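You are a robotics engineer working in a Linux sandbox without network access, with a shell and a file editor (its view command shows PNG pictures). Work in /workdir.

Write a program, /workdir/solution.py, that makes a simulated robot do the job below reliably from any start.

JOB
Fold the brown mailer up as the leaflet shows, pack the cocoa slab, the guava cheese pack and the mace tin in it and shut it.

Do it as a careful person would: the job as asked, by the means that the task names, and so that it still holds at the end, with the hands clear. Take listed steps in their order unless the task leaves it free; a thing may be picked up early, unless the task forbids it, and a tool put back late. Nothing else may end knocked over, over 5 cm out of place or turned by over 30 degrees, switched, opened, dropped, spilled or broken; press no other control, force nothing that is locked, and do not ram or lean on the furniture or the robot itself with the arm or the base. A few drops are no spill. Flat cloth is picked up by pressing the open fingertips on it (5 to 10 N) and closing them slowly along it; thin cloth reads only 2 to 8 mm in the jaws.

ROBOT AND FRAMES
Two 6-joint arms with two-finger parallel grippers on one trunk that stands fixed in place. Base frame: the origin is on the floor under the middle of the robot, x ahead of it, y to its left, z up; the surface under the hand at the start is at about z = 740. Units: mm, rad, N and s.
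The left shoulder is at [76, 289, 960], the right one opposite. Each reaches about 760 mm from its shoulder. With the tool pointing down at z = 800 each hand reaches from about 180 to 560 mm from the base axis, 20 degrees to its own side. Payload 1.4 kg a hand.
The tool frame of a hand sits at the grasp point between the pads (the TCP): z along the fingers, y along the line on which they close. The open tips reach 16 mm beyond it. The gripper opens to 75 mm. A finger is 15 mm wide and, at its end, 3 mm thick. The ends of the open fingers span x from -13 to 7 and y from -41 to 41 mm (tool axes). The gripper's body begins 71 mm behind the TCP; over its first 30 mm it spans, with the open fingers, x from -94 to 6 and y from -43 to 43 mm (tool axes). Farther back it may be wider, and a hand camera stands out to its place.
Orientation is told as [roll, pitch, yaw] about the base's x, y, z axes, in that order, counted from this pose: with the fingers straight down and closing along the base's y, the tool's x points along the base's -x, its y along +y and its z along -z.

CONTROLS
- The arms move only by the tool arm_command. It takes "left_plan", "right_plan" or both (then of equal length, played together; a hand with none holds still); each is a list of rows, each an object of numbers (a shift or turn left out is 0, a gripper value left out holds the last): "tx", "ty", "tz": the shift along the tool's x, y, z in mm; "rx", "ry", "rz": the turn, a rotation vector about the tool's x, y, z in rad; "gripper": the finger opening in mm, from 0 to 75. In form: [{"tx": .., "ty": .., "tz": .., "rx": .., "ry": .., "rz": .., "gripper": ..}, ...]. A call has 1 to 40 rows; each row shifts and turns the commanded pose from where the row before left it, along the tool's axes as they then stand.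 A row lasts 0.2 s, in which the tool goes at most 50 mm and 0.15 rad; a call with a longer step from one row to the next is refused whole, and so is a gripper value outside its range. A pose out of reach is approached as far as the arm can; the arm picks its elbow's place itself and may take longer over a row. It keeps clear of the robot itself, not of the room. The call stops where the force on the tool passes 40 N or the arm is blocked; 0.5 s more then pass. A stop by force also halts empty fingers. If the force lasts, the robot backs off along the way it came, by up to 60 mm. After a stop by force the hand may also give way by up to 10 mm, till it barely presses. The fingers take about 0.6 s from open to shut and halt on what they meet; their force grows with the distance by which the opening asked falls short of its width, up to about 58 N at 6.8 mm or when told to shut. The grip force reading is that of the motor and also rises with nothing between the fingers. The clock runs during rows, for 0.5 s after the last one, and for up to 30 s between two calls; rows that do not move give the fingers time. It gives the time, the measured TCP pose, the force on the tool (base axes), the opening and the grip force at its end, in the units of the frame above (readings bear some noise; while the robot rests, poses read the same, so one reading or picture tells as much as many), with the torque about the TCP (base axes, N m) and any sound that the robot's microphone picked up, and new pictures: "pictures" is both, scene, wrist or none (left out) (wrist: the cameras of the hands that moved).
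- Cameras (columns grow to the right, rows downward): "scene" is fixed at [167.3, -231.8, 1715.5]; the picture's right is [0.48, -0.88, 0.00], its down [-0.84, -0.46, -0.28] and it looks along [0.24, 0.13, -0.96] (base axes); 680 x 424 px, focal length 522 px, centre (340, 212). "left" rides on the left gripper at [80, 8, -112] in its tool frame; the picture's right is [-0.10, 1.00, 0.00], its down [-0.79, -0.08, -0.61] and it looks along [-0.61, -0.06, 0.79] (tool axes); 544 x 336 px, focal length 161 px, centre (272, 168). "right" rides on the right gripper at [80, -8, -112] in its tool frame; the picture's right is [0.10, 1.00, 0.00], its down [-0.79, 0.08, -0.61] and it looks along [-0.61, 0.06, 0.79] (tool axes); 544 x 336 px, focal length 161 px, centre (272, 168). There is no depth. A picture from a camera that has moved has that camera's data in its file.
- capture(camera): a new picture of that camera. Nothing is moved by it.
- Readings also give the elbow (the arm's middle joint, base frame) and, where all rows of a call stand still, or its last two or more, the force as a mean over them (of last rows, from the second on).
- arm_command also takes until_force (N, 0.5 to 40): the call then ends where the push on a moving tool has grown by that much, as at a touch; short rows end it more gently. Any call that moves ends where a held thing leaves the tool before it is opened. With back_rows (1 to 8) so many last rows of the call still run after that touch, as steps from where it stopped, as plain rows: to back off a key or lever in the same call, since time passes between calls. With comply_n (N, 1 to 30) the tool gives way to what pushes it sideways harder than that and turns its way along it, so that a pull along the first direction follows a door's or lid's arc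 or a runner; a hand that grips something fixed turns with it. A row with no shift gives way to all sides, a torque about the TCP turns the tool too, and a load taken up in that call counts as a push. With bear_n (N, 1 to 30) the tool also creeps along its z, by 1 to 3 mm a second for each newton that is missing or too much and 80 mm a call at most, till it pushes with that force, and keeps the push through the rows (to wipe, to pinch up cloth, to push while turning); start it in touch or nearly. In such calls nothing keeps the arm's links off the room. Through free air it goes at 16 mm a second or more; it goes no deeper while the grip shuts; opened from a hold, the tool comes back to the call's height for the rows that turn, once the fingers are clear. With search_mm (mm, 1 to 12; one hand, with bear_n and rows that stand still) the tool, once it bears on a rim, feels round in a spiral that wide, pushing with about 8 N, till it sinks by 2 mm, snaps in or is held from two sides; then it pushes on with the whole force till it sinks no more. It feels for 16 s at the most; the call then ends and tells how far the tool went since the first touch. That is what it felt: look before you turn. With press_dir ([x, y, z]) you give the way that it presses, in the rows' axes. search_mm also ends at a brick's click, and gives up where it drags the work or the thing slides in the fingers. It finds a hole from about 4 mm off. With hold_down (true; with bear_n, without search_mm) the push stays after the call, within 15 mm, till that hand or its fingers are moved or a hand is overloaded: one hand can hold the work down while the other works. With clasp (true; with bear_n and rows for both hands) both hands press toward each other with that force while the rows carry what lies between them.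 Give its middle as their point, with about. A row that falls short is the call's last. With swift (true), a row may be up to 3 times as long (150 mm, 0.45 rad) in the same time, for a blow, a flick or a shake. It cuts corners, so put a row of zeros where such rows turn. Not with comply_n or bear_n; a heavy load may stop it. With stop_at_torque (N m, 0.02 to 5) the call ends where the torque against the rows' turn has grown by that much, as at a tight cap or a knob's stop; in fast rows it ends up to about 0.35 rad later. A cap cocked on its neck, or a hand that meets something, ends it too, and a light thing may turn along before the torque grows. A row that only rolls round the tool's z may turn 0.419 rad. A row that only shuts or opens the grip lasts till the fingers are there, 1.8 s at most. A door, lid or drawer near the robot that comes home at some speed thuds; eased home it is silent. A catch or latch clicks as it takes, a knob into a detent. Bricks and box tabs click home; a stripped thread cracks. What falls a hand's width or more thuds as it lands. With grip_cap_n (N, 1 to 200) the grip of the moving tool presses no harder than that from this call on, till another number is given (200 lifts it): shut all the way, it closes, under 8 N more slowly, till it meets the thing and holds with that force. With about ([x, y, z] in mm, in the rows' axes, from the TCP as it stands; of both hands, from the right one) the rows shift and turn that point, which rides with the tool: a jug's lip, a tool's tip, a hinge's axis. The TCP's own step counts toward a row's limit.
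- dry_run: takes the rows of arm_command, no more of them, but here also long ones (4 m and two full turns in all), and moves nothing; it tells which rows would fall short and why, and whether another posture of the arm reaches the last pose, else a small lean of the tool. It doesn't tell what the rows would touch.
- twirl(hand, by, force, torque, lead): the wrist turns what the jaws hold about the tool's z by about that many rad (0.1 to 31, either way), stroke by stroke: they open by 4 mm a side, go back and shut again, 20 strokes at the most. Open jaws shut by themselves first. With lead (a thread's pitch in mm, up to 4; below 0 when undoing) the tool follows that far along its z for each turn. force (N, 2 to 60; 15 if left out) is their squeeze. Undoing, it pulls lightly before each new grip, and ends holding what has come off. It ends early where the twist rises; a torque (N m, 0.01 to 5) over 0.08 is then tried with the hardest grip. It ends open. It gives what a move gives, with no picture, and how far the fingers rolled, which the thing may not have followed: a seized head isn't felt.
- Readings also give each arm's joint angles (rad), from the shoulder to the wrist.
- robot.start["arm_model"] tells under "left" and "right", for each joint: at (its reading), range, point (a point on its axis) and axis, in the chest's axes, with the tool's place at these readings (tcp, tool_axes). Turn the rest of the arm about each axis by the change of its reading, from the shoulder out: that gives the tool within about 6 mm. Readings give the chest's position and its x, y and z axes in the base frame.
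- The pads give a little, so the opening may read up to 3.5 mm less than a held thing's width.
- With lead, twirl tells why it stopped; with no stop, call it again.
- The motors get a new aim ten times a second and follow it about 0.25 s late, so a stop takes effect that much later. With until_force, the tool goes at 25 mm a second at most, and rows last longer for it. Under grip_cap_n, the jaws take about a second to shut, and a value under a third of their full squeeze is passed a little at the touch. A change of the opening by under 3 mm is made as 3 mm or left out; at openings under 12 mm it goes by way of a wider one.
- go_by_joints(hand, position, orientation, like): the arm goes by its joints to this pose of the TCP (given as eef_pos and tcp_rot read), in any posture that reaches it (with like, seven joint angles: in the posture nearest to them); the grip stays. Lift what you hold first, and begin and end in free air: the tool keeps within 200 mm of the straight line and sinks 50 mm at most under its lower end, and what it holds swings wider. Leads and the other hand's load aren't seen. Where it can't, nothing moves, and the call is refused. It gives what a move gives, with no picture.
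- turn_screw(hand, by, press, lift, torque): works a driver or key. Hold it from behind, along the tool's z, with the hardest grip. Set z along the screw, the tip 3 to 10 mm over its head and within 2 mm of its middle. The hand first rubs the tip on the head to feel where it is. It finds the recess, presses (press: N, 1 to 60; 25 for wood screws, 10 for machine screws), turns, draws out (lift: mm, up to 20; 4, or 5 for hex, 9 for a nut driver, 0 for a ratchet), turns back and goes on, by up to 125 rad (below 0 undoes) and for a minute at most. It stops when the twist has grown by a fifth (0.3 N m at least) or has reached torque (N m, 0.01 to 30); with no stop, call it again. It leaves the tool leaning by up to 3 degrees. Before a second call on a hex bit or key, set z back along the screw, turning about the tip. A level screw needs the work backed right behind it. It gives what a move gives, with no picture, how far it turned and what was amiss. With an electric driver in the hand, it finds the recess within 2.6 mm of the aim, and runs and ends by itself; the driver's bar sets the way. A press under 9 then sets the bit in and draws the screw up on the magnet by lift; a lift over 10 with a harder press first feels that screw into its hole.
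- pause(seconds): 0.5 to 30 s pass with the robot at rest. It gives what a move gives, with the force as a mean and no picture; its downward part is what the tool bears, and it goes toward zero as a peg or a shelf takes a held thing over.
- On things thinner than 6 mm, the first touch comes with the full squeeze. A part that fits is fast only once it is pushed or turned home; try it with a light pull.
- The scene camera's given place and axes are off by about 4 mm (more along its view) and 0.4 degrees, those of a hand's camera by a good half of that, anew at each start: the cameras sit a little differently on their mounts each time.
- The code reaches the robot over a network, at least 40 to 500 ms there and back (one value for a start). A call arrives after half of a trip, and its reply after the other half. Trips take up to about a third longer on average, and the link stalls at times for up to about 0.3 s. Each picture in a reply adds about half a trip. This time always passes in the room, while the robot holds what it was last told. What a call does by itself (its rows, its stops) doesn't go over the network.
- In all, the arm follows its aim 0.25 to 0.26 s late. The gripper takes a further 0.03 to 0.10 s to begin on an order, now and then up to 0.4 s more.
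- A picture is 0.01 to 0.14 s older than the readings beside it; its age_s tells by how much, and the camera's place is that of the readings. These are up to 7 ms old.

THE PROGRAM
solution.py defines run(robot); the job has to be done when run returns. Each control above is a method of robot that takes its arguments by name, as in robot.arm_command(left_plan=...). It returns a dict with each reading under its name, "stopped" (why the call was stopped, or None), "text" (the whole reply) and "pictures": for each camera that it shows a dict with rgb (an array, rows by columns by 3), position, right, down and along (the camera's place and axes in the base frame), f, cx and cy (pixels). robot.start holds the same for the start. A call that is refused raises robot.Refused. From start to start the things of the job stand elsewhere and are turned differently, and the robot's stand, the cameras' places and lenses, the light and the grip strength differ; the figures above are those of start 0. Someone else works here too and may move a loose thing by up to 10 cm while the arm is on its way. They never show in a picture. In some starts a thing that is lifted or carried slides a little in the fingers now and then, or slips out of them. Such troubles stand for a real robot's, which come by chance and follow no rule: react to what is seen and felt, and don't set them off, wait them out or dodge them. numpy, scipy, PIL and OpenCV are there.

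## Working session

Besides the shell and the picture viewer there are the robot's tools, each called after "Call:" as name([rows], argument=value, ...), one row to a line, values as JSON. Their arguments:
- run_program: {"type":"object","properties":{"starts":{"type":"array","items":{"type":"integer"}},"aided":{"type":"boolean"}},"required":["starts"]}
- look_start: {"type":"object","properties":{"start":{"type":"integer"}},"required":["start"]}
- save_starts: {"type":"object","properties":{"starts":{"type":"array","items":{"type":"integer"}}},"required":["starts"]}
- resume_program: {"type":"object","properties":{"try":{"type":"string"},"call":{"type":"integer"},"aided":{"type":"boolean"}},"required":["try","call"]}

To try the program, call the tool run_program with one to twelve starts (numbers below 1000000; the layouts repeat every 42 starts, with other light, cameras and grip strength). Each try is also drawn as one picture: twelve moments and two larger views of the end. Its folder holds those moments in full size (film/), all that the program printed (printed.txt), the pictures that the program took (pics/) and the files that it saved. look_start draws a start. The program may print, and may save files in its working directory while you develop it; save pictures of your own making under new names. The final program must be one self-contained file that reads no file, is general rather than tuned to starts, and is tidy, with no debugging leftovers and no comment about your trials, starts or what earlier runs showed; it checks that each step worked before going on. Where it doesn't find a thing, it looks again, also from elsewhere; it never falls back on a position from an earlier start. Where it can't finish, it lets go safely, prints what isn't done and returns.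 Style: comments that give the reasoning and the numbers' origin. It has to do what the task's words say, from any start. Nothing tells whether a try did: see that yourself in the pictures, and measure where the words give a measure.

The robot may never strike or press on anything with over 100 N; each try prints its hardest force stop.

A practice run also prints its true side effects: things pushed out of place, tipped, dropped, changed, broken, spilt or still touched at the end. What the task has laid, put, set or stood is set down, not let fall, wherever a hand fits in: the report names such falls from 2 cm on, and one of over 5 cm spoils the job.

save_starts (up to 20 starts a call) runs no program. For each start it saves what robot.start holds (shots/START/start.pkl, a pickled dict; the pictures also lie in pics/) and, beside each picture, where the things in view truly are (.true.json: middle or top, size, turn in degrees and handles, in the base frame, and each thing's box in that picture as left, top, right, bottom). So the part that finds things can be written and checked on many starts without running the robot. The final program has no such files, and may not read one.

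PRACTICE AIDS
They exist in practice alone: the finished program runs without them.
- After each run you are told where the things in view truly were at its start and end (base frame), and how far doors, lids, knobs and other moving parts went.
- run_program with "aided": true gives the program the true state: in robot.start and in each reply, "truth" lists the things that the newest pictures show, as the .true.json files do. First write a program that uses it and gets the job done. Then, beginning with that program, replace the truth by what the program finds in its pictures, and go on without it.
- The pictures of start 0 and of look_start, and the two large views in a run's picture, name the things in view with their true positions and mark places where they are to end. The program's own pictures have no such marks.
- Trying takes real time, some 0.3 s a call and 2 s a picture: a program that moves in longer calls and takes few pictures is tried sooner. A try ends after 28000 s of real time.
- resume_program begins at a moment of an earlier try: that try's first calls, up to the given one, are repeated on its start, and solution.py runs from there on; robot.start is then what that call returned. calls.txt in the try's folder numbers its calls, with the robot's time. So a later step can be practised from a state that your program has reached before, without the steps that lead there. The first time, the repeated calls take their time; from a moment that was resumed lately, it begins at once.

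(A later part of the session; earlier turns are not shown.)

```bash
cd /workdir && cat src/60_watch.py src/30_vision.py
```

```text
# ---------------------------------------------------------------- looking, and learning the arms

def finger_apex(rgb, expected, reach=11):
    """The pixel of a dark fingertip's point against a bright ground, or None."""
    left, top = np.rint(expected).astype(int) - reach
    grey = rgb[top:top + 2 * reach + 1, left:left + 2 * reach + 1].astype('f4').mean(-1)
    grey = cv2.resize(grey, None, fx=4, fy=4, interpolation=cv2.INTER_CUBIC)
    ground, finger = np.median(grey[:20]), np.percentile(grey[-20:], 10)
    _, labels = cv2.connectedComponents((grey < (ground + finger) / 2).astype('u1'))
    rows, columns = np.nonzero(labels == np.bincount(labels[-1], minlength=2)[1:].argmax() + 1)
    if finger > .55 * ground or len(rows) < 50 or rows.min() < 4:
        return None
    point = columns[rows < rows.min() + 8]
    return (vec(point.mean(), rows.min()) + .5) / 4 - .5 + (left, top) if np.ptp(point) <= 32 else None


def facing(target, axes, distance):
    """A pose from which the camera sees the target, just clear of the fingers."""
    return Pose(target - axes[:, 2] * distance + axes[:, 0] * (45, 45, 0), axes, 0)


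# Wrist attitudes like those of the work, so that the arms' errors are learnt where they matter.
ATTITUDES = [aimed(85, 0, 90), aimed(85, 0, 0), aimed(45, 0, 90), aimed(42, 0, 0),
             aimed(40, 45, 50), aimed(50, 20, 125), aimed(60, 70, -40)]
FROM_SIDE = facing(vec(40, 20, 30), aimed(45, 0, 90), 190)
FROM_CORNER = facing(vec(30, 10, 30), aimed(55, 40, 50), 190)
FROM_ABOVE = facing(vec(60, -30, 30), aimed(80, 0, 45), 200)


class Watcher(Mover):
    """Keeps track of the mailer.  While it lies flat, each picture of it also teaches a Kalman
    filter the errors of that arm; the filter's state is both arms' errors and x, y, yaw."""
    ROUGH = (12, 3)  # slack in height and tilt for an arm whose errors are not yet known

    def __init__(self, robot):
        super().__init__(robot)
        self.covariance = np.diag(np.r_[Arm.SPREAD, Arm.SPREAD, 60, 60, 20] ** 2)
        self.tints = {side: [] for side in HAND}
        self.loose = {}  # creases that have been worked, and how far they may give

    def snap(self, side):
        picture = self.robot.capture(camera=HAND[side])['pictures'][HAND[side]]
        return {**picture, 'joints': self.arms[side].joints}

    def view(self, side, picture):
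        arm = self.arms[side]
        camera = arm.camera(picture, arm.errors)
        if len(self.tints[side]) < 8 and len(colours := table_colours(picture['rgb'], camera)) > 100:
            self.tints[side].append(np.median(colours[:, 1:], 0))
        return View(picture['rgb'], camera, np.median(self.tints[side], 0) if self.tints[side] else vec(.08, -.18))

    def believe(self, side, mailer):
        self.mailer = mailer.level()
        for arm in self.arms.values():
            if arm.side == side or not arm.holding:
                arm.frame = self.mailer

    def filter(self, side, residual, noise, gate):
        """Update the filter so that residual(errors, blank) tends to zero, unless it is an outlier."""
        own = slice(0, 17) if side > 0 else slice(17, 34)
        state = np.r_[self.arms[1].errors, self.arms[-1].errors, self.mailer.origin[:2], self.mailer.yaw]
        miss = residual(state[own], state[34:])
        slopes = np.zeros((len(miss), len(state)))
        for k in np.r_[own, 34:37]:
            nudged = state + 1e-4 * np.eye(len(state))[k]
            slopes[:, k] = (residual(nudged[own], nudged[34:]) - miss) / 1e-4
        inverse = np.linalg.inv(slopes @ self.covariance @ slopes.T + noise)
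        if miss @ inverse @ miss > gate:
            return False
        gain = self.covariance @ slopes.T @ inverse
        state = state - gain @ miss
        self.covariance = self.covariance - gain @ slopes @ self.covariance
        for arm, errors in zip((self.arms[1], self.arms[-1]), (state[:17], state[17:34])):
            arm.errors = errors
            arm.goal = arm.actual(arm.goal.tool).but(gap=arm.goal.gap)
        self.believe(side, self.mailer.at(*state[34:]))
        return True

    def forget_place(self):
        self.covariance[34:, :] = self.covariance[:, 34:] = 0
        self.covariance[34:, 34:] = np.diag(vec(60, 60, 20) ** 2)

    def learn_fingers(self, side, picture):
        """The fingertips in the picture tell where the camera sits on the hand."""
        arm = self.arms[side]
        for k in (-1, 1) if arm.gap > 20 else (0,):
            tip = vec(6, k * (arm.gap / 2 + 1.7), 16)
            found = finger_apex(picture['rgb'], arm.camera(picture, arm.errors, True).project(tip))
            if found is not None:
                self.filter(side, lambda errors, _: arm.camera(picture, errors, True).project(tip) - found,
                            np.eye(2) * .5 ** 2, 14)

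    def learn(self, side, picture):
        """Learn from a picture of the flat blank; False if it was not found in it."""
        arm, view = self.arms[side], self.view(side, picture)
        for span in 24, 130:
            fit = track(view, self.mailer, {}, {}, span, self.ROUGH)
            if fit.share > .7 and fit.matched > 50:
                break
        else:
            return False

        def residual(errors, blank):
            camera = arm.camera(picture, errors)
            spin = camera.axes @ view.camera.axes.T
            origin = camera.place + spin @ (fit.mailer.origin - view.camera.place)
            return np.r_[origin - (*blank[:2], TABLE), log_rot(spin @ fit.mailer.axes @ turn(UP, -blank[2])) / DEG]

        # Friction leaves each posture off by about 0.8 mm and 0.35 degrees, whatever is learnt.
        lever = np.eye(6)
        lever[:3, 3:] = -skew(fit.mailer.origin - arm.tcp) * DEG
        noise = np.linalg.inv(fit.information) + lever @ np.diag(vec(.8, .8, .8, .35, .35, .35) ** 2) @ lever.T
        if not self.filter(side, residual, noise, 30):
            self.forget_place()  # the blank has been moved
            if not self.filter(side, residual, noise, 30):
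                return False
        self.learn_fingers(side, picture)
        return True

    def aside(self, side):
        """Out of the other hand's way and view."""
        self.travel(side, Pose(vec(290, 360, 170), aimed(70, 0, 60), 0), BENCH)

    def calibrate(self, side):
        """Look at the flat blank with the wrist turned in several ways."""
        self.aside(-side)
        middle = (self.mailer.middle - BENCH.origin) @ BENCH.axes * (side, 1, 1)
        seen = 0
        for axes in ATTITUDES:
            wanted = facing(middle, axes, 160)
            for part in np.linspace(0, 1, 6):
                pose = wanted.shifted(*(vec(170, 350) - wanted.point[:2]) * part, 0)
                u, v, _ = pose.point
                if -40 < u < 380 and 280 < v < 470 and self.reaches(side, pose, BENCH):
                    self.travel(side, pose, BENCH)
                    seen += self.learn(side, self.snap(side))
                    break
        return seen

    def angle(self, crease):
        return self.mailer.angles[crease]

    def expect(self, angles):
        """Note what a step should have done to these creases; pictures will correct it."""
        self.mailer = self.mailer.folded(angles)
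        self.loose.update(dict.fromkeys(angles, 6))

    def see(self, side, ranges):
        """Find the mailer in a new picture, first near where it was, then up to 13 cm away."""
        view = self.view(side, self.snap(side))
        for span in 24, 130:
            fit = track(view, self.mailer, self.loose, ranges, span)
            if fit.share > .62 and fit.matched > 25:
                self.believe(side, fit.mailer)
                return True
        return False

    def look(self, side, lookout=None, ranges=None):
        """Look at the mailer from the lookout or from here, and failing that from elsewhere."""
        for pose in lookout, FROM_CORNER, FROM_ABOVE, FROM_SIDE:
            if pose:
                self.travel(side, pose)
            if self.see(side, ranges or {}):
                return
        raise Failed('the mailer is not to be seen')

    def approach(self, side, pose):
        """Go to a pose near the card and make sure that the mailer still lies where it did."""
        for _ in range(4):
            self.look(side, pose)
            if np.linalg.norm(self.arms[side].goal.tcp - self.placed(side, pose).tcp) < 12:
                return
        raise Failed('the hand does not get to the mailer')

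    def let_go(self, side):
        """Open the jaws a little and draw the hand back along its fingers."""
        arm = self.arms[side]
        here = self.where(side).but(gap=min(arm.gap + 25, 75))
        arm.holding = False
        self.move(side, [here] * 3 + [here.backed(60).shifted(0, 0, 20)])

    def persist(self, what, attempt, done, tries=4):
        """Repeat an attempt until it has worked.  After a bump both hands start afresh."""
        for _ in range(tries):
            if done():
                return
            try:
                attempt()
            except Bumped:
                for side in HAND:
                    self.let_go(side)
        if not done():
            raise Failed(what)


# ---------------------------------------------------------------- seeing the mailer

@dataclass(frozen=True)
class Camera:
    place: np.ndarray
    axes: np.ndarray
    focal: float
    centre: np.ndarray

    def project(self, points):
        local = (points - self.place) @ self.axes
        return local[..., :2] / np.maximum(local[..., 2:], 1e-3) * self.focal + self.centre

    def rays(self, pixels):
        flat = (pixels - self.centre) / self.focal
        return np.concatenate([flat, np.ones_like(flat[..., :1])], -1) @ self.axes.T

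    def on_plane(self, pixels, z):
        rays = self.rays(pixels)
        return self.place + rays * (z - self.place[2]) / np.minimum(rays[..., 2:], -1e-6)


def sample(image, pixels):
    """Interpolated values at a 2-D array of pixels; zeros outside the picture."""
    pixels = np.clip(pixels, -9, 9999).astype('f4')
    return cv2.remap(image, pixels[..., 0], pixels[..., 1], cv2.INTER_LINEAR)


def pixel_grid(rgb, step=1):
    return np.mgrid[:rgb.shape[0]:step, :rgb.shape[1]:step][::-1].transpose(1, 2, 0).astype(float)


def log_colours(rgb):
    """Per pixel: log green, log red/green, log blue/green."""
    logs = np.log(rgb.astype('f4') + 6)
    tint = cv2.GaussianBlur(logs[..., ::2] - logs[..., 1:2], (0, 0), .9)
    return np.dstack([cv2.GaussianBlur(logs[..., 1], (0, 0), .6), tint])


def table_colours(rgb, camera):
    """Samples of the bare table, the brightest thing in the work area, without burnt-out ones."""
    spots = camera.on_plane(pixel_grid(rgb, 4), TABLE)
    inside = (abs(spots[..., 0] - 410) < 140) & (abs(spots[..., 1]) < 480) & (rgb[::4, ::4].max(-1) < 248)
    colours = log_colours(rgb)[::4, ::4][inside]
    return colours[colours[:, 0] >= np.percentile(colours[:, 0], 65)] if len(colours) else colours


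class View:
    """One picture, with its colours counted from the table's, which cancels light and cast."""

    def __init__(self, rgb, camera, table_tint):
        self.rgb, self.camera = rgb, camera
        colours = log_colours(rgb)
        self.light = colours[..., 0] - np.percentile(colours[..., 0], 85)
        self.red, self.blue = (colours[..., 1:] - table_tint).transpose(2, 0, 1).astype('f4')
        # Card is 0.10 redder than the table (more in shade); the table itself varies by 0.03.
        card = np.clip((self.red - .025) / .05, 0, 1)
        # Dark and colourless is a gripper, which may hide card: no evidence either way.
        dark = ((self.light < -.95) & (abs(self.red) < .13)).astype('u1')
        dark = cv2.dilate(cv2.morphologyEx(dark, cv2.MORPH_OPEN, np.ones((5, 5))), np.ones((3, 3)))
        self.known = (1 - dark).astype('f4')
        self.card = card * self.known
        self.layers = np.dstack([self.light, np.clip(self.red, -.1, .4), self.card, self.known]).astype('f4')


Edges = namedtuple('Edges', 'point panel pixel normal length outline')


def visible_edges(mailer, camera, use):
    """Edge points of the panels marked in use that the camera should see as a line."""
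    frames = mailer.frames()
    chosen = use[RIM_PANEL]
    panel = RIM_PANEL[chosen]
    axes = frames[0][panel]
    point = np.einsum('nij,nj->ni', axes, RIM_POINT[chosen]) + frames[1][panel]
    out, face = np.einsum('nij,nj->ni', axes, RIM_NORMAL[chosen]), axes[:, :, 2]
    middle = camera.project(point)
    along = camera.project(point + np.cross(face, out)) - middle
    scale = np.linalg.norm(along, axis=1) + 1e-9
    normal = along[:, ::-1] * (1, -1) / scale[:, None]
    normal *= np.sign(((camera.project(point + out) - middle) * normal).sum(1))[:, None]
    front, _ = cast(frames, camera.place, point - 2 * out - camera.place)
    # Of the cut edge's two rims, the one further out in the picture is the panel's border.
    point = point + face * CARD / 2 * np.sign(((camera.project(point + face) - middle) * normal).sum(1))[:, None]
    pixel, depth = camera.project(point), (point - camera.place) @ camera.axes[:, 2]
    beyond = camera.rays(pixel + normal * np.maximum(2, 4 * camera.focal / np.maximum(depth, 40))[:, None])
    behind, distance = cast(frames, camera.place, beyond)
    flush = (abs((frames[0][behind, :, 2] * face).sum(1)) > cos(30)) & (behind >= 0)
    hit = camera.place + beyond * np.minimum(distance, 1e4)[:, None]
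    flush &= abs(((hit - point) * face).sum(1)) < 6
    keep = (front == panel) & ~flush & (depth > 40) & (abs(pixel - camera.centre) < camera.centre - 3).all(1)
    return Edges(point[keep], panel[keep], pixel[keep], normal[keep],
                 np.minimum(scale[keep] * 6, 4) / 4, behind[keep] < 0)


def edge_evidence(view, edges, reach):
    """Across each edge, for shifts of up to reach pixels: how much it looks like that edge
    (0 to 1), whether the place is in sight, and whether both sides are card."""
    offsets = np.arange(-reach - 4, reach + 5)[:, None]
    line = edges.pixel[:, None] + offsets * edges.normal[:, None]
    aside = (edges.normal[:, ::-1] * (1, -1))[:, None]
    profile = sum(sample(view.layers, line + k * aside) for k in (-1.2, 0, 1.2)) / 3
    windows = np.lib.stride_tricks.sliding_window_view(profile, 9, axis=1)
    step = windows[:, :, :2] @ vec(0, -.15, -.3, -.55, 0, .55, .3, .15, 0)
    contrast = np.hypot(step[..., 0], 2.5 * step[..., 1])
    inside, outside = windows[:, :, 2, :3].mean(-1), windows[:, :, 2, 6:].mean(-1)
    known = windows[:, :, 3, 1:8].min(-1) > .5
    gate = np.where(edges.outline[:, None], np.clip(1.3 * (inside - outside), 0, 1), .8 * inside * outside)
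    return known * gate * contrast / (contrast + .25), known, inside * outside


def agreement(view, mailer, use):
    """Above zero where the picture bears these panels out, below where it denies them."""
    edges = visible_edges(mailer, view.camera, use)
    if not len(edges.panel):
        return 0.0
    evidence, known, all_card = edge_evidence(view, edges, 2)
    best = (evidence * vec(.6, .9, 1, .9, .6)).max(1)
    expected = np.where(edges.outline, .25, .45 - .3 * all_card[:, 2])
    return float((edges.length * known[:, 2] * (best - expected)).sum())


def slide(view, mailer, use, span, swing, step):
    """The best place on a grid of shifts and turns: card inside the outline, none outside."""
    camera = view.camera
    edges = visible_edges(mailer, camera, use)
    point, pixel, normal = (part[edges.outline] for part in (edges.point, edges.pixel, edges.normal))
    if len(point) < 10:
        return mailer
    thin = slice(None, None, 1 + len(point) // 120)
    depth = ((point - camera.place) @ camera.axes[:, 2])[thin, None]
    margin = normal[thin] * (.8 * step * camera.focal / depth + 1.5)
    probes = np.array([camera.place + camera.rays(pixel[thin] + k * margin) * depth for k in (-1, 1)])
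    grid = np.arange(-span, span + 1, step)
    shifts = np.stack(np.meshgrid(grid, grid, [0]), -1).reshape(-1, 1, 3)
    signed = (2 * view.card - 1) * view.known * (view.red < .45)
    best = -np.inf, None, None
    for angle in np.arange(-swing, swing + .1, step * .45):
        inner, outer = (probes - mailer.origin) @ turn(UP, angle).T + mailer.origin
        score = (sample(signed, camera.project(inner + shifts))
                 - sample(signed, camera.project(outer + shifts))).mean(1)
        score -= .04 * ((shifts[:, 0] / span) ** 2).sum(1) + .04 * (angle / swing) ** 2
        if score.max() > best[0]:
            best = score.max(), shifts[score.argmax(), 0], angle
    return replace(mailer, origin=mailer.origin + best[1], axes=turn(UP, best[2]) @ mailer.axes)


Fit = namedtuple('Fit', 'mailer information matched share doubt')


def refine(view, mailer, use, loose, slack, reaches):
    """Fit the mailer's pose and creases to the picture's edges by robust least squares.
    loose: the spread allowed to each crease; slack: that of its height (mm) and tilt."""
    camera, names = view.camera, list(loose)
    prior = 1 / np.r_[40, 40, slack[0], slack[1], slack[1], 15, [loose[n] for n in names]] ** 2
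    total = np.zeros(len(prior))
    for reach in reaches:
        edges = visible_edges(mailer, camera, use)
        if len(edges.panel) < 12:
            return Fit(mailer, np.diag(prior)[:6, :6], 0, 0, loose)
        evidence, known, _ = edge_evidence(view, edges, reach + 1)
        offsets, rows = np.arange(-reach - 1, reach + 2), np.arange(len(evidence))
        peak = (evidence * np.exp(-.3 * (offsets / reach) ** 2))[:, 1:-1].argmax(1) + 1
        before, best, after = (evidence[rows, peak + k] for k in (-1, 0, 1))
        miss = offsets[peak] + np.clip(.5 * (before - after) / np.minimum(before - 2 * best + after, -1e-6), -1, 1)
        weight = edges.length * np.clip((best - .15) / .25, 0, 1) * np.where(edges.outline, 1, .4)
        # How each point moves across its edge in the picture, per mm or degree of each unknown.
        axes, shifts = mailer.frames()
        moves = [np.broadcast_to(a, edges.point.shape) for a in np.eye(3)]
        moves += [np.cross(a * DEG, edges.point - mailer.origin) for a in np.eye(3)]
        for name in names:
            k, (_, point, axis, _) = NAMES.index(name), PANELS[name]
            arm = edges.point - shifts[k] - axes[k] @ vec(*point, 0)
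            moves.append(np.cross(axes[k] @ vec(*axis, 0) * DEG, arm) * CARRIES[name][edges.panel, None])
        slopes = ((camera.project(edges.point + .1 * np.array(moves)) - edges.pixel) * edges.normal).sum(-1).T / .1
        change = np.zeros(len(prior))
        for spread in np.maximum(.8, .6 * reach * .75 ** np.arange(5)):
            trust = weight / (1 + ((miss - slopes @ change) / (1.5 * spread)) ** 2) ** 2 / spread ** 2
            # Neighbouring points share their errors, so eight of them count as one.
            information = slopes.T @ (slopes * trust[:, None]) / 8 + np.diag(prior)
            change = np.linalg.solve(information, slopes.T @ (trust * miss) / 8 - prior * total)
        total += change
        mailer = Mailer(mailer.origin + change[:3], rot(change[3:6] * DEG) @ mailer.axes, mailer.angles)
        mailer = mailer.folded({n: mailer.angles[n] + c for n, c in zip(names, change[6:])})
    matched = (edges.length * edges.outline * (best > .2) * (abs(miss - slopes @ change) < 1.5)).sum()
    possible = (edges.length * edges.outline * known[:, reach + 1]).sum()
    doubt = dict(zip(names, np.sqrt(np.diag(np.linalg.inv(information)))[6:]))
    return Fit(mailer, information[:6, :6], matched, matched / max(possible, 1), doubt)


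def track(view, mailer, loose, ranges, span=24, slack=(2.5, .6)):
    """Find the mailer near where it was.  ranges: {crease: (low, high)} of those just worked."""
    use = ~np.any([CARRIES[n] for n in ranges] + [np.zeros(len(NAMES), bool)], 0)
    steady = {n: s for n, s in loose.items() if use[NAMES.index(n)]}
    if span > 40:
        mailer = slide(view, mailer, use, span, 36, 10)
    mailer = slide(view, mailer, use, 24, 9, 4)
    fit = refine(view, mailer, use, steady, slack, (8, 5, 3))
    mailer = fit.mailer
    for name in sorted(ranges, key=NAMES.index):
        later = [CARRIES[n] for n in ranges if n != name and CARRIES[name][NAMES.index(n)]]
        moving = CARRIES[name] & ~np.any(later + [~CARRIES[name]], 0)
        trials = np.arange(*ranges[name], 1.5 if name in ('back', 'lid') else 3)
        scores = [agreement(view, mailer.folded({name: a}), moving | use) for a in trials]
        mailer = mailer.folded({name: trials[np.argmax(scores)]})
    return refine(view, mailer, np.ones(len(NAMES), bool), {**loose, **dict.fromkeys(ranges, 12)}, slack, (4, 3, 2))
```

```bash
cd /workdir && cat src/80_fold.py
```

```text
# ---------------------------------------------------------------- folding the box

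FRONT_CREASE, BACK_CREASE = vec(0, -FLOOR_V, CARD / 2), vec(0, FLOOR_V, CARD / 2)
SIDE_CREASE = vec(FLOOR_U, 0, CARD / 2)

# Closed fingers that pin the card down, each clear of the panel being raised meanwhile.
PIN_FOR_FRONT = Pose(vec(25, 28, CARD), attitude(vec(-.7, 0, -1), -EY), 0)
PIN_FOR_BACK = Pose(vec(25, -15, CARD), attitude(vec(-.3, 0, -1), EX), 0, vec(6, 0, 16))
PIN_OUTSIDE = Pose(vec(137, 0, CARD), attitude(vec(-.7, 0, -1), -EY), 0)
# The jaws across the upright front wall; the higher grip also clears a finished side wall.
LOW_PINCH = Pose(vec(45, -FLOOR_V, 42), aimed(40, 0, 0), 0)
HIGH_PINCH = Pose(vec(42, -FLOOR_V, 50), aimed(46, 0, 0), 0)


def risen(out, angle):
    """Along a panel that has risen by this angle from the direction out, and the way it goes on."""
    return out * cos(angle) + UP * sin(angle), UP * cos(angle) - out * sin(angle)


def fingertip(gap, which):
    """The point of one finger (which = 1 or -1, along the tool's y)."""
    return vec(6, which * gap / 2, 16)


def straddle(tilt, lean=0):
    """Jaws that close along v, pointing toward the lid by tilt and inward by lean.  Finger 1 is in front."""
    return attitude(vec(0, sin(tilt), -cos(tilt)), EX) @ turn(EY, -lean)


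def rocker(tilt, width, gap=None):
    """The rear fingertip on the floor just behind the front crease, with the jaws this wide."""
    return Pose(vec(35, 3 - FLOOR_V, CARD), straddle(tilt), gap, vec(0, -width / 2, 16))


def behind_front(angle, force=0, beyond=0):
    """The front finger of the open jaws against the outside of the front wall."""
    along, onward = risen(-EY, angle)
    reach = np.interp(angle, [4, 22, 45, 90, 150], [62, 57, 52, 52, 54]) + beyond
    return Pose(FRONT_CREASE + EX * 24 + along * reach, straddle(np.interp(angle, [0, 45], [16, 22]), 22),
                75, fingertip(75, 1), onward * force)


def behind_back(angle, force=0, low=False):
    """Closed fingers, from the side, behind the back wall and what hangs on it.  They bear on
    the flap, where little force is needed, or low on the lid; past upright, on the wall itself."""
    along, onward = risen(EY, angle)
    if low:
        u, reach = np.interp(angle, [45, 90, 120], [52, 50, 45]), np.interp(angle, [50, 95, 120], [84, 80, 57])
        behind = np.interp(angle, [30, 90, 150], [4, 1.5, 3])
    else:
        u, reach = np.interp(angle, [15, 45, 90], [35, 40, 45]), np.interp(angle, [40, 92, 120], [172, 165, 57])
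        behind = np.interp(angle, [15, 45, 90, 150], [22, 11, 1.5, 3])
    elevation = np.interp(angle, [15, 30, 80, 115], [25, 18, 17, 45])
    return Pose(BACK_CREASE + EX * u + along * reach - onward * behind, aimed(elevation, 0, 90),
                0, fingertip(0, 1), onward * force)


def scheduled(table, angle):
    """The attitude at this angle, from rows of (angle, elevation, azimuth, roll)."""
    angles, *columns = np.array(table).T
    return aimed(*(np.interp(angle, angles, column) for column in columns))


# Attitudes that keep the hand off the card and the wrist within its range while an ear swings in.
EAR_ATTITUDES = {
    'back': [(-20, 40, 0, 80), (40, 45, 10, 80), (70, 40, 20, 80), (100, 35, 30, 80), (125, 32, 45, 80), (150, 30, 50, 80)],
    'front': [(-20, 50, 30, 110), (10, 50, 40, 90), (40, 45, 40, 80), (70, 40, 50, 60), (100, 35, 50, 40),
              (125, 35, 40, 30), (150, 40, 20, 20)]}


def behind_ear(wall, angle, force=0):
    """Closed fingers low on an ear's outside; pushed higher up, it would jam on the floor."""
    end = 1 if wall == 'back' else -1
    along, onward = vec(cos(angle), -end * sin(angle), 0), vec(-sin(angle), -end * cos(angle), 0)
    return Pose(vec(EAR_U, 53 * end, 13) + 39 * along - 6 * onward, scheduled(EAR_ATTITUDES[wall], angle),
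                0, force=onward * force)


def fork(point, tilt, lean, width, which, force):
    """Jaws that close across a side wall, pointing inward by tilt and toward the lid by lean.
    Finger 1 is the upper or inner one."""
    return Pose(point + EY * 5, aimed(90 - tilt, 0, 90) @ turn(EY, -lean), width, fingertip(width, which), force)


def under_side(angle, force=0):
    """The upper finger under the side's three panels, which rise as one."""
    along, onward = risen(EX, angle)
    return fork(SIDE_CREASE + along * np.interp(angle, [2, 20, 50], [104, 106, 100]), np.interp(angle, [30, 94], [55, 45]),
                np.interp(angle, [5, 50], [0, 42]), np.interp(angle, [32, 80], [0, 45]), 1, onward * force)


def over_top(angle, force=0):
    """The same finger, going round the top of the upright outer wall."""
    along, onward = risen(EX, angle)
    return fork(SIDE_CREASE + UP * WALL + along * 35.5, 45, 42, 45, 1, onward * force)


def astride(z, width, gap=None, tilt=0, force=(0, 0, 0)):
    """The outer fingertip against the upright outer wall at height z, the other finger inside."""
    return fork(vec(FLOOR_U + 2.2, 0, z), tilt, 42, width, -1, vec(*force)).but(gap=width if gap is None else gap)


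WALL_GRIP = astride(30, 9, 0)


class Folder(Clearer):
    """Folds the walls.  A crease that is held at some angle for 15 to 25 s springs back to
    about 0.6 of it, so walls and ears are pushed to about 150 degrees to rest upright."""

    def __init__(self, robot):
        super().__init__(robot)
        self.locked = set()  # sides whose tab has clicked home

    def pin(self, side, pose, force, high=70):
        self.approach(side, pose.shifted(0, 0, high))
        self.move(side, touch(pose, force), 60)
        self.arms[side].holding = True

    def unpin(self, side, pose):
        self.move(side, [pose, pose.shifted(0, 0, 80)], 120)
        self.arms[side].holding = False

    def pinch(self, side, pose):
        """Take the front wall in the jaws and set it upright; the box can then be held, tipped or shifted."""
        if not self.arms[side].holding:
            def across():
                return pose.turned(EX, 90 - self.angle('front'), FRONT_CREASE)

            self.approach(side, across().but(gap=46).backed(50).shifted(0, 0, 25))
            self.move(side, [across().but(gap=46)], 80)
            self.move(side, [across()] * 6, grip_cap_n=20)
            self.arms[side].holding = True
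            self.expect({'front': 90})
        self.move(side, [pose] * 2)

    def unpinch(self, side, pose):
        opened = pose.but(gap=40)
        self.move(side, [pose] + [opened] * 3 + [opened.backed(60).shifted(0, 0, 20)], 120)
        self.arms[side].holding = False

    def stand_by(self, side):
        self.travel(side, Pose(vec(240, -10, 140), aimed(70, 0, 45), 0))

    # Front and back wall

    def prise_front(self, side):
        """No finger fits under the flat card.  So one fingertip presses the floor, the other
        finger grips the front wall's cut edge, and the hand rocks back and lifts it."""
        arm = self.arms[side]
        self.stand_by(-side)
        self.approach(side, rocker(2.5, 75, 75).shifted(0, 0, 25))
        self.look(side, rocker(2.5, 75).shifted(0, 0, 14))
        self.move(side, touch(rocker(2.5, 75), 15), 60)
        self.move(side, [rocker(2.5, 73, 0).pressing(15)] * 4, grip_cap_n=12)
        tilt = 2.5
        for further in -10, -22, -32:
            if arm.gap > 54:  # much less than the wall's height: the edge has slipped
                tilt = further
                self.move(side, [rocker(tilt, arm.gap).pressing(15)])
        if arm.gap > 54:
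            self.wait(2)
        width = arm.gap
        self.move(side, [rocker(tilt * .5, width).pressing(15), rocker(tilt * .45, width, 75).pressing(3),
                         rocker(tilt * .45, width), rocker(tilt * .4, width).shifted(0, 0, 10),
                         rocker(tilt * .2, 75).shifted(0, 0, 40)])
        self.measure_front(side)

    def measure_front(self, side):
        self.expect({'front': self.angle('front')})
        self.look(side, facing(vec(50, -60, 10), aimed(45, 0, 90), 130), {'front': (0, 120)})

    def push_front(self, side):
        self.pin(-side, PIN_FOR_FRONT, 26)
        start = max(3, self.angle('front') - 15)
        self.approach(side, behind_front(start, beyond=15).shifted(0, 0, 40))
        self.move(side, [behind_front(start, beyond=15), behind_front(start + 1)], 50)
        self.sweep(side, behind_front, (start + 1, 0), (max(45, start + 10), 3), (100, 4.5), (135, 6), (152, 14))
        self.wait(25)
        self.sweep(side, behind_front, (152, 3), (80, 0))
        self.move(side, [behind_front(75).shifted(0, -5, 50)])
        self.unpin(-side, PIN_FOR_FRONT)
        self.stand_by(-side)
        # On the way the ears meet the flat side walls and are bent back.
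        self.expect({'front ear+': -20, 'front ear-': -20})
        self.measure_front(side)

    def raise_front(self):
        side = -self.lead_side
        self.persist('the front wall would not stand',
                     lambda: self.push_front(side) if self.angle('front') > 8 else self.prise_front(side),
                     lambda: self.angle('front') > 72, 12)

    def measure_back(self, side):
        self.expect({'back': self.angle('back'), 'lid': 0, 'flap': 0})
        self.look(side, facing(vec(50, 70, 50), aimed(40, 0, 90), 170), {'back': (0, 115)})

    def lift_back(self, side):
        """The other hand tips the blank by its front wall, so that a finger gets under the flap."""
        self.stand_by(side)
        self.pinch(-side, LOW_PINCH)
        under = Pose(vec(30, 226, 4), aimed(36, 0, 90), 0, fingertip(0, 1))
        self.approach(side, under.shifted(100, -5, 35))
        tipped = [LOW_PINCH.turned(EY, angle, EX * 128) for angle in (0, 7, 14)]
        self.move(-side, tipped[1:], 60)
        self.move(side, [under.shifted(70, 0, 0), under], 80)
        self.move(side, [behind_back(15)], 60, other=tipped[::-1])
        self.unpinch(-side, LOW_PINCH)
        self.pin(-side, PIN_FOR_BACK, 22, 80)
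        # Beyond 78 degrees the flap would meet the hand that pins the floor.
        self.sweep(side, behind_back, (15, .5), (50, 1.1), (82, 1.2))
        self.wait(6)
        self.sweep(side, behind_back, (82, 1), (30, 0))
        self.move(side, [behind_back(28).shifted(130, 0, 10)])
        self.unpin(-side, PIN_FOR_BACK)
        self.measure_back(side)

    def push_back(self, side):
        self.pin(-side, PIN_OUTSIDE, 26, 80)
        start = min(self.angle('back') - 15, 70)
        self.approach(side, behind_back(start).shifted(110, 0, 10))
        self.move(side, [behind_back(start)])
        self.sweep(side, behind_back, (start, 0), (95, 1.5), (135, 5), (150, 13))
        self.wait(20)
        self.sweep(side, partial(behind_back, low=True), (150, 4), (80, 0))
        self.move(side, [behind_back(75, low=True).shifted(110, 0, 20)])
        self.unpin(-side, PIN_OUTSIDE)
        self.measure_back(side)

    def raise_back(self):
        side = self.lead_side
        self.persist('the back wall would not stand',
                     lambda: self.push_back(side) if self.angle('back') > 28 else self.lift_back(side),
                     lambda: self.angle('back') > 75, 6)

    def square_up(self, side):
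        """With both walls up the box is short, and can be shifted away from the trunk."""
        def room(x):
            return on_map(self.board, np.array([vec(x + 200, y, 0) for y in range(-200, 201, 20)])).min()

        goal = self.mailer.at(max(range(370, 391, 5), key=lambda x: (min(room(x), 10), x)), 0, -90)

        def shift():
            self.stand_by(-side)
            self.pinch(side, LOW_PINCH)
            held, seen = self.arms[side].frame, self.mailer
            spin = goal.axes @ seen.axes.T
            self.arms[side].frame = Mailer(goal.origin + spin @ (held.origin - seen.origin), spin @ held.axes)
            self.move(side, [LOW_PINCH] * 2, 40)
            self.believe(-side, goal)
            self.look(-side, FROM_CORNER)

        self.persist('the box could not be set square', shift,
                     lambda: apart(self.mailer.origin, goal.origin) < 12 and abs(wrap(self.mailer.yaw + 90)) < 5)

    # Ears and side walls

    def hold_box(self, side, down):
        """Hold the box by its front wall, or by this hand's side wall once that is locked."""
        if side not in self.locked:
            self.pinch(side, LOW_PINCH)
        elif not self.arms[side].holding:
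            opened = astride(30, 26)
            self.approach(side, opened.shifted(0, 0, 60))
            self.move(side, [opened], 80)
            self.move(side, [astride(30, width, 0) for width in (20, 14, 9, 9, 9, 9)], grip_cap_n=20)
            self.arms[side].holding = True
        grip = WALL_GRIP if side in self.locked else LOW_PINCH
        self.move(side, [grip.pressing(down)] * 2)
        return grip

    def release_box(self, side):
        if not self.arms[side].holding:
            return
        if side not in self.locked:
            return self.unpinch(side, LOW_PINCH)
        opened = astride(30, 9, 26)
        self.move(side, [WALL_GRIP] + [opened] * 3 + [opened.shifted(0, 0, 60), opened.shifted(90, 0, 70)], 150)
        self.arms[side].holding = False

    def push_ear(self, side, wall):
        name, path = sided(wall + ' ear', side), partial(behind_ear, wall)
        self.hold_box(-side, 8)
        start = min(self.angle(name), 70) - 30
        self.approach(side, path(start).shifted(50, 0, 45))
        self.move(side, [path(start).shifted(20, 0, 12), path(start)], 80)
        self.sweep(side, path, (start, 0), (max(50, start + 10), 1.8), (95, 2.5), (150, 3.5))
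        self.wait(15)
        self.sweep(side, path, (150, 2), (70, 0))
        self.move(side, [path(70).shifted(60, 0, 45)], 120)
        self.expect({name: 90})
        self.look(side, facing(vec(80, 0, 30), aimed(50, 10, 80), 130), {'back': (50, 110), name: (-40, 130)})

    def right_back(self, side):
        """An ear leaves its wall leaning out, and would then keep the side wall's top from closing."""
        path = partial(behind_back, low=True)
        self.hold_box(-side, 8)
        start = min(self.angle('back'), 80) - 18
        self.approach(side, path(start).shifted(110, 0, 10))
        self.move(side, [path(start)], 120)
        self.sweep(side, path, (start, 0), (99, 1.5))
        self.wait(2)
        self.move(side, [path(70), path(70).shifted(120, 0, 10)])
        self.measure_back(side)

    def roll_side(self, side):
        """Raise the outer wall, roll the inner one over the ears, and lock its tab in the floor."""
        holder = -side
        grip = self.hold_box(holder, 0)
        self.approach(side, under_side(2).shifted(65, 0, 50))
        # The holder tips the box until the finger can slip under the side's end.
        pivot, most = (FLOOR_U + CARD / 2, 7) if holder in self.locked else (128, 11)
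        tipped = [grip.turned(EY, angle, EX * pivot) for angle in (0, most / 2, most)]
        self.move(holder, tipped[1:], 60)
        self.move(side, [under_side(2).shifted(50, 0, 0), under_side(2).shifted(-8, 0, 0)], 80)
        self.move(holder, tipped[1::-1] + [grip.pressing(8)], 60)
        self.sweep(side, under_side, (3, 0), (60, 1.2), (94, 1.4))
        self.move(side, [over_top(angle, 3) for angle in (105, 118, 132, 145)], 40)
        if holder in self.locked:
            self.release_box(holder)  # there is no room for it beside the upright fork
        self.move(side, [astride(55, 45, tilt=30, force=(-2, 0, -2.5)), astride(55, 45, tilt=20, force=(-1, 0, -3)),
                         astride(55, 45, tilt=10, force=(0, 0, -3)), astride(55, 45, force=(0, 0, -3))], 40)
        self.move(side, [astride(38, 45, force=(0, 0, -2.5)), astride(15, 45, force=(0, 0, -2))], 40)
        if self.lock(side):
            self.locked.add(side)
            self.expect({sided('outer', side): 90, sided('top', side): 82, sided('inner', side): 98})
        self.move(side, [astride(20, 24).shifted(0, 0, 80)], 120)
        self.look(side, FROM_CORNER, None if side in self.locked else {
            sided('outer', side): (0, 100), sided('top', side): (0, 100), sided('inner', side): (0, 130)})

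    def lock(self, side):
        """A hard squeeze low down brings the tab over its slot; a light grip then drags the
        inner wall down until it clicks.  The grip only eases by opening."""
        arm, clicks = self.arms[side], self.clicks
        for squeeze in 25, 35, 40, 35, 40:
            widths = [w for w in (40, 33, 26, 20, 15, 11) if w < arm.gap] + [10] * 5
            self.move(side, [astride(16, width, 0) for width in widths], 60, grip_cap_n=squeeze)
            for down in 8, 13, 17:
                if arm.gap < 10 and self.clicks == clicks:
                    self.move(side, [astride(20, 9, 0, force=(0, 0, -down))] * 3, grip_cap_n=10)
            self.move(side, [astride(18, width, 26) for width in (15, 22, 26)], 60)
            if self.clicks > clicks:
                return True
        return False

    def fold_side(self, side):
        for wall in ('front', 'back') if self.locked else ('back', 'front'):
            self.persist(f'a {wall} ear would not stay in', partial(self.push_ear, side, wall),
                         lambda: self.angle(sided(wall + ' ear', side)) > 72)
        if not self.locked:
            self.persist('the back wall would not stay upright', partial(self.right_back, side),
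                         lambda: self.angle('back') > 82)
        self.persist('a side wall would not lock', partial(self.roll_side, side), lambda: side in self.locked, 3)
        self.release_box(-side)
```

```bash
cd /workdir && cat src/90_close.py src/99_run.py dev.py
```

```text
# ---------------------------------------------------------------- packing and shutting

LID_CREASE = BACK_CREASE + UP * WALL
WING_ATTITUDES = [(-30, 34, -5, 80), (0, 30, 0, 80), (40, 27, 5, 80), (70, 25, 15, 80), (100, 25, 30, 80),
                  (130, 25, 42, 65), (175, 25, 48, 45)]


def behind_wing(angle, force=0):
    """Closed fingers on the outside of a wing of the upright lid, which gives forward a little."""
    along, onward = vec(cos(angle), -sin(angle), 0), vec(-sin(angle), -cos(angle), 0)
    crease = vec(WING_U, FLOOR_V + np.interp(angle, [0, 30, 70, 120], [0, -7, -6, 0]), 108)
    return Pose(crease + along * np.interp(angle, [30, 70], [44, 41]) - 5 * onward, scheduled(WING_ATTITUDES, angle),
                0, force=onward * force)


def lid_and_flap(lid, flap):
    """The flap's crease, and along the lid and along the flap, with the lid this far from upright."""
    along_lid, along_flap = risen(EY, 90 + lid)[0], risen(EY, 90 + lid + flap)[0]
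    return LID_CREASE + LID * along_lid, along_lid, along_flap


def flap_pinch(lid, flap, gap=0):
    crease, _, along = lid_and_flap(lid, flap)
    return Pose(crease + 28 * along + 25 * EX, attitude(-EX * cos(58) - along * sin(58), EX - along), gap)


def cup(lid, flap, down=0):
    """Open jaws over the corner of lid and flap; the front finger curls the flap under."""
    crease, _, along = lid_and_flap(lid, flap)
    point = crease + along * np.interp(lid, [0, 15, 56], [49, 45, 40]) + np.cross(along, EX) * CARD / 2 + 15 * EX
    axes = turn(EY, np.interp(lid, [0, 56], [32, 15])) @ straddle(np.interp(lid, [0, 10, 38, 56], [15, 10, 8, 22]))
    return Pose(point, axes, 45, fingertip(45, 1), -UP * down)


def on_lid(lid, back, tilt, gap, down):
    """The rear fingertip on the lid, this far back from its front edge."""
    crease, along, _ = lid_and_flap(lid, 0)
    return Pose(crease - along * back + np.cross(along, EX) * CARD / 2 + 15 * EX, turn(EY, 15) @ straddle(tilt),
                gap, fingertip(gap, -1), -UP * down)


class Packer(Folder):
    """Packs the goods and shuts the lid."""

    def __init__(self, robot):
        super().__init__(robot)
        self.packed = []

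    def put_in(self, name):
        """One try at laying a good on the stack in the middle of the box."""
        place = self.sight(name)
        side, grip = self.hand_for(place), self.grip_for(place, [self.PACKING_TILT])
        if not grip:
            return self.set_aside(name)
        self.stand_by(-side)
        if not self.pick(name, *grip, 22):
            return
        pose = take(self.PACKING_TILT, CARD + THICK * len(self.packed) + 1).shifted(0, -1, 0).but(gap=None)
        # Low as far as the box, then up beside it and in over the rim, in front of the wing.
        self.move(side, [pose.but(point=vec(220, -12, 26))], 120)
        self.move(side, [pose.but(point=vec(190, -12, 95))], 120)
        self.look(side)
        if not self.has(side, name):
            return self.let_go(side)
        self.move(side, [pose.but(point=vec(27, -8, 95)), pose.but(point=vec(-3, -1, 85))], 120)
        if self.put(side, name, pose, None, 90 - pose.point[2]):
            self.packed.append(name)
            del self.goods[name]
        self.move(side, [pose.but(point=vec(240, -20, 130))], 150)

    def pack(self, name):
        self.persist(f'the {name} could not be packed', partial(self.put_in, name), lambda: name in self.packed, 7)

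    def lean(self):
        return self.angle('back') + self.angle('lid') - 90

    def push_wing(self, side):
        name = sided('wing', side)
        self.stand_by(side)
        self.pinch(-side, HIGH_PINCH)
        self.move(-side, [HIGH_PINCH.pressing(8)])
        start = min(self.angle(name), 70) - 35
        self.approach(side, behind_wing(start).shifted(70, 0, 5))
        self.move(side, [behind_wing(start)], 120)
        self.sweep(side, behind_wing, (start, 0), (start + 50, 1.2), (100, 2), (150, 2.5), (178, 4))
        self.wait(1)
        self.sweep(side, behind_wing, (178, 2), (70, 0))
        self.move(side, [behind_wing(70).shifted(70, -10, 20)], 120)
        self.unpinch(-side, HIGH_PINCH)
        self.stand_by(-side)
        self.expect({name: 95, 'lid': self.angle('lid')})
        self.look(side, facing(vec(40, 30, 110), aimed(60, 60, 40), 150), {'lid': (-15, 30), name: (-10, 130)})

    def fold_wing(self, side):
        self.persist('a wing would not stay in', partial(self.push_wing, side),
                     lambda: self.angle(sided('wing', side)) > 84)

    def measure_lid(self, side):
        self.expect({name: self.angle(name) for name in ('lid', 'flap')})
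        self.look(side, facing(vec(40, 0, 110), aimed(30, 0, 90), 170), {'lid': (-15, 100), 'flap': (-10, 130)})

    def bend_flap(self, side):
        """A flap that is still straight would tip the lid instead of folding, so it is bent in the jaws."""
        self.stand_by(-side)
        self.approach(side, flap_pinch(self.lean(), self.angle('flap'), 40).backed(50))
        self.move(side, [flap_pinch(self.lean(), self.angle('flap'), 40)], 80)
        self.move(side, [flap_pinch(self.lean(), self.angle('flap'))] * 6, grip_cap_n=15)
        self.move(side, [flap_pinch(0, flap) for flap in np.linspace(self.angle('flap'), 78, 9)[1:]], 80)
        self.wait(12)
        opened = flap_pinch(0, 45, 30)
        self.move(side, [flap_pinch(0, flap) for flap in (65, 55, 45)] + [opened] * 3 + [opened.backed(60)], 80)
        self.measure_lid(side)

    def tuck(self, side):
        """Curl the flap to 116 degrees and bring the lid down with it until the flap's edge is
        behind the front wall; then the rear finger takes over and presses the lid home."""
        self.stand_by(-side)
        lid, flap = max(self.lean(), 0), self.angle('flap')
        self.approach(side, cup(lid, flap - 8).shifted(90, -10, 25))
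        self.move(side, [cup(lid, flap - 8).shifted(0, -8, 12)], 120)
        stages = [(0, 38, 0), (3, 50, 1), (6, 62, 2), (9, 75, 2.5), (12, 90, 3), (14, 104, 3), (16, 116, 3)]
        poses = [cup(max(lid, l), f, down) for l, f, down in stages if f > flap - 5]
        poses += [cup(l, 116, 3) for l in (22, 28, 34, 40, 45, 50) if l > lid]
        poses += [on_lid(*stage) for stage in [(53, 44, 20, 45, 3), (58, 46, 18, 45, 3), (63, 47, 16, 45, 3),
                                               (67, 48, 14, 45, 3), (71, 48, 12, 52, 3), (74, 46, 10, 62, 3),
                                               (78, 45, 8, 75, 4), (83, 44, 5, 75, 5), (88, 43, 2, 75, 7), (90, 43, 2, 75, 12)]]
        self.follow(side, poses)
        self.wait(10)
        here = self.where(side)
        self.move(side, [here, here.shifted(30, 0, 90)], 80)
        self.wait(3)
        self.measure_lid(side)

    def shut(self):
        self.persist('the flap would not bend', partial(self.bend_flap, 1), lambda: self.angle('flap') > 25)
        self.persist('the lid would not stay shut', partial(self.tuck, 1), lambda: self.lean() > 84)

    def hands_clear(self):
        for side in HAND:
            if self.arms[side].holding:
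                self.let_go(side)
        for side in HAND:
            self.aside(side)

    def steps(self):
        return [('finding the things', self.take_stock),
                ('clearing the table', self.clear_table),
                ('laying the blank out', self.lay_out),
                ('the front wall', self.raise_front),
                ('the back wall', self.raise_back),
                ('setting the box square', lambda: self.square_up(-self.lead_side)),
                ('the first side', lambda: self.fold_side(self.lead_side)),
                ('the second side', lambda: self.fold_side(-self.lead_side)),
                *[(f'packing the {name}', partial(self.pack, name)) for name in GOODS],
                *[(f'the {HAND[side]} wing', partial(self.fold_wing, side)) for side in HAND],
                ('shutting the lid', self.shut)]


def run(robot):
    packer = Packer(robot)
    steps = packer.steps()
    for k, (_, step) in enumerate(steps):
        try:
            step()
        except (Failed, Bumped, robot.Refused) as trouble:
            print(f'Stopped: {trouble}. Not done: {", ".join(name for name, _ in steps[k:])}.')
            break
    else:
        print('The mailer is folded, packed and shut.')
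    try:
        packer.hands_clear()
    except (Bumped, robot.Refused) as trouble:
        print(f'The hands could not be drawn clear: {trouble}.')
import sys,pickle,time,os,glob,traceback,inspect; sys.path.insert(0,'/workdir')
import numpy as np, main as M
np.set_printoptions(precision=1,suppress=True,linewidth=200)
TN={'front':'front wall','back':'back wall','lid':'lid','flap':'tuck flap'}
for m,w in('+','right '),('-','left '): TN.update({k+m:w+v for k,v in{'front ear':'front ear','back ear':'back ear','outer':'outer wall','top':'wall top','inner':'inner wall','wing':'lid wing'}.items()})
def sh(k): return k.replace('front ear','fe').replace('back ear','be').replace('outer','o').replace('inner','i').replace('top','t').replace('wing','w').replace('front','F').replace('back','B')
def note(*a):
    with open('dev.txt','a') as f: print(*a,file=f)
def who(): return '/'.join([f.name for f in traceback.extract_stack() if f.filename.endswith('main.py') and f.name not in('move','play','persist','<lambda>','<listcomp>','take','snap','go')][1:][-3:])
class Rec:
    def __init__(s,robot,n=0,ever=None):
        s.rb=robot; s.start=robot.start; s.Refused=robot.Refused; s.ever=ever or {}; s.n=n; s.t=0; s.last={}; s.p=None; s.force=False; s.keep('start',{},robot.start)
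    def angles(s): return {k:s.ever[v]['now'] for k,v in TN.items() if v in s.ever}
    def state(s):
        m=s.ever.get('brown mailer'); d={sh(k):round(v) for k,v in s.angles().items()}
        if m: d['at']=(*map(int,m['centre']),int(m['yaw']),m['tilt'])
        for g in M.GOODS:
            if g in s.ever: t=s.ever[g]; d[g[:5]]=(*map(int,t['centre']),int(t['yaw']),t['tilt'])
        return d
    def keep(s,name,kw,r):
        s.ever.update({t['name'].replace('brown mailer ',''):t for t in r.get('truth',[])}); s.t=r.get('time_s',s.t)
        with open('log.pkl','ab') as f: pickle.dump(dict(r,call=name,n=s.n),f)
        d=s.state(); ch={k:v for k,v in d.items() if np.abs(np.array(v)-np.array(s.last.get(k,0))).max()>=2}; s.last.update(ch)
        x=[f'CLIP {k[:5]} {r[k][:70]}' for k in r if ' hand' in k]+([f"STOP {r['stopped'][:80]}"] if r.get('stopped') else [])+([f"HEARD {r['heard']}"] if r.get('heard') else [])
        if name=='arm_command' and s.p:
            for sd,h in M.HAND.items():
                if h+'_plan' in kw and (ch or x):
                    a=s.p.arms[sd]; a.read(r); x.append(f"{h[0]}{s.p.where(sd,a.goal.tool*(1,sd,1)).point.round().astype(int)}g{a.gap:.1f}")
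        if ch or x: note(f'  {s.n} {s.t:.0f}s',who(),' '.join(f'{k}={v}' for k,v in ch.items()).replace(', ',','),*x)
        if any(k.startswith(('CLIP','STOP')) for k in x): print('  ',s.n,who(),x[0][:100])
    def __getattr__(s,name):
        def f(**kw):
            if name=='arm_command' and s.force: kw['pictures']='wrist'
            r=getattr(s.rb,name)(**kw); s.n+=1; s.keep(name,kw,r); return r
        return f
class Dev(M.Packer):
    step=0
    def mark(s,tag):
        rb=s.robot; d={k:v for k,v in s.__dict__.items() if k!='robot'}
        pickle.dump(dict(d=d,t=rb.t,n=rb.n,ever=rb.ever,tcp=s.arms[1].tcp),open(f'ck{rb.n}.pkl','wb')); note(f'@{rb.n} {rb.t:.0f}s',tag)
    def persist(s,what,attempt,done,tries=4):
        k=[0]
        def go(): k[0]+=1; s.mark(f'try {k[0]}: {what}'); attempt()
        try: super().persist(what,go,done,tries)
        finally: s.counts.append(k[0])
    def see(s,side,ranges):
        view=s.view(side,s.snap(side)); before=s.mailer; s._v=view
        pickle.dump((view.rgb,view.camera,np.median(s.tints[side],0),before,s.loose,ranges,s.robot.angles(),s.robot.ever.get('brown mailer'),who()),open(f'see{s.robot.n}.pkl','wb'))
        s.view=lambda *a:view; s.snap=lambda *a:None; tr=M.track; fits=[]
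        M.track=lambda *a,**k:(fits.append(tr(*a,**k)),fits[-1])[1]
        try: ok=super().see(side,ranges)
        finally: del s.view,s.snap,s._v; M.track=tr
        f=fits[-1]; T=s.robot.angles(); m=s.robot.ever['brown mailer']
        bad=' '.join(f'{sh(k)}:{v:.0f}/{T[k]:.0f}' for k,v in f.mailer.angles.items() if k in T and (k in ranges or abs(v-T[k])>5))
        note(f'  {s.robot.n} see {M.HAND[side][0]}',who(),'ok' if ok else 'BAD',len(fits),f'{f.share:.2f}/{f.matched:.0f}',np.r_[f.mailer.origin[:2]-m['centre'][:2],M.wrap(f.mailer.yaw-m['yaw'])].round().astype(int),bad)
        return ok
def drive(robot,stop=99,force=(),hook=None):
    t=robot.start.get('time_s',0); p=Dev.__new__(Dev)
    if t>0:
        for f in sorted(glob.glob('/workdir/runs/*/ck*.pkl'),key=os.path.getmtime)[::-1]:
            if f.split('/')[-2].split('start')[1]!=os.getcwd().split('start')[-1]: continue
            c=pickle.load(open(f,'rb'))
            if abs(c['t']-t)<.5 and np.abs(c['tcp']-robot.start['right_eef_pos']).max()<1.5: break
        else: raise SystemExit('no checkpoint')
        rb=Rec(robot,c['n'],c['ever']); Dev.__init__(p,type('R',(),{'start':pickle.load(open('/workdir/shots/34/start.pkl','rb'))})); p.__dict__.update(c['d']); p.robot=rb
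    else: rb=Rec(robot); Dev.__init__(p,rb)
    rb.p=p; t0=time.time(); out=[]
    if hook: hook(p)
    try:
        for k,(name,st) in enumerate(p.steps()):
            if k<p.step: continue
            if k>=stop: p.step=k; p.mark('END'); break
            p.step=k; p.counts=[]; rb.force=k in force; p.mark('STEP '+name); n=rb.n; st(); out.append(f'{k}@{n}{p.counts}'.replace(' ',''))
        else: p.hands_clear(); out.append('DONE')
    except Exception as e:
        out.append(f'{k}@{n}{p.counts} FAIL {type(e).__name__} {e}'); note(traceback.format_exc()[-700:])
    for c in('left','right','scene'): rb.capture(camera=c)
    print(*out,f'n={rb.n} {rb.t:.0f}s real {time.time()-t0:.0f}s'); note('FINAL',rb.state())
def load(d):
    L=[]
    with open(d+'/log.pkl','rb') as f:
        while True:
            try: L.append(pickle.load(f))
            except EOFError: return L
```

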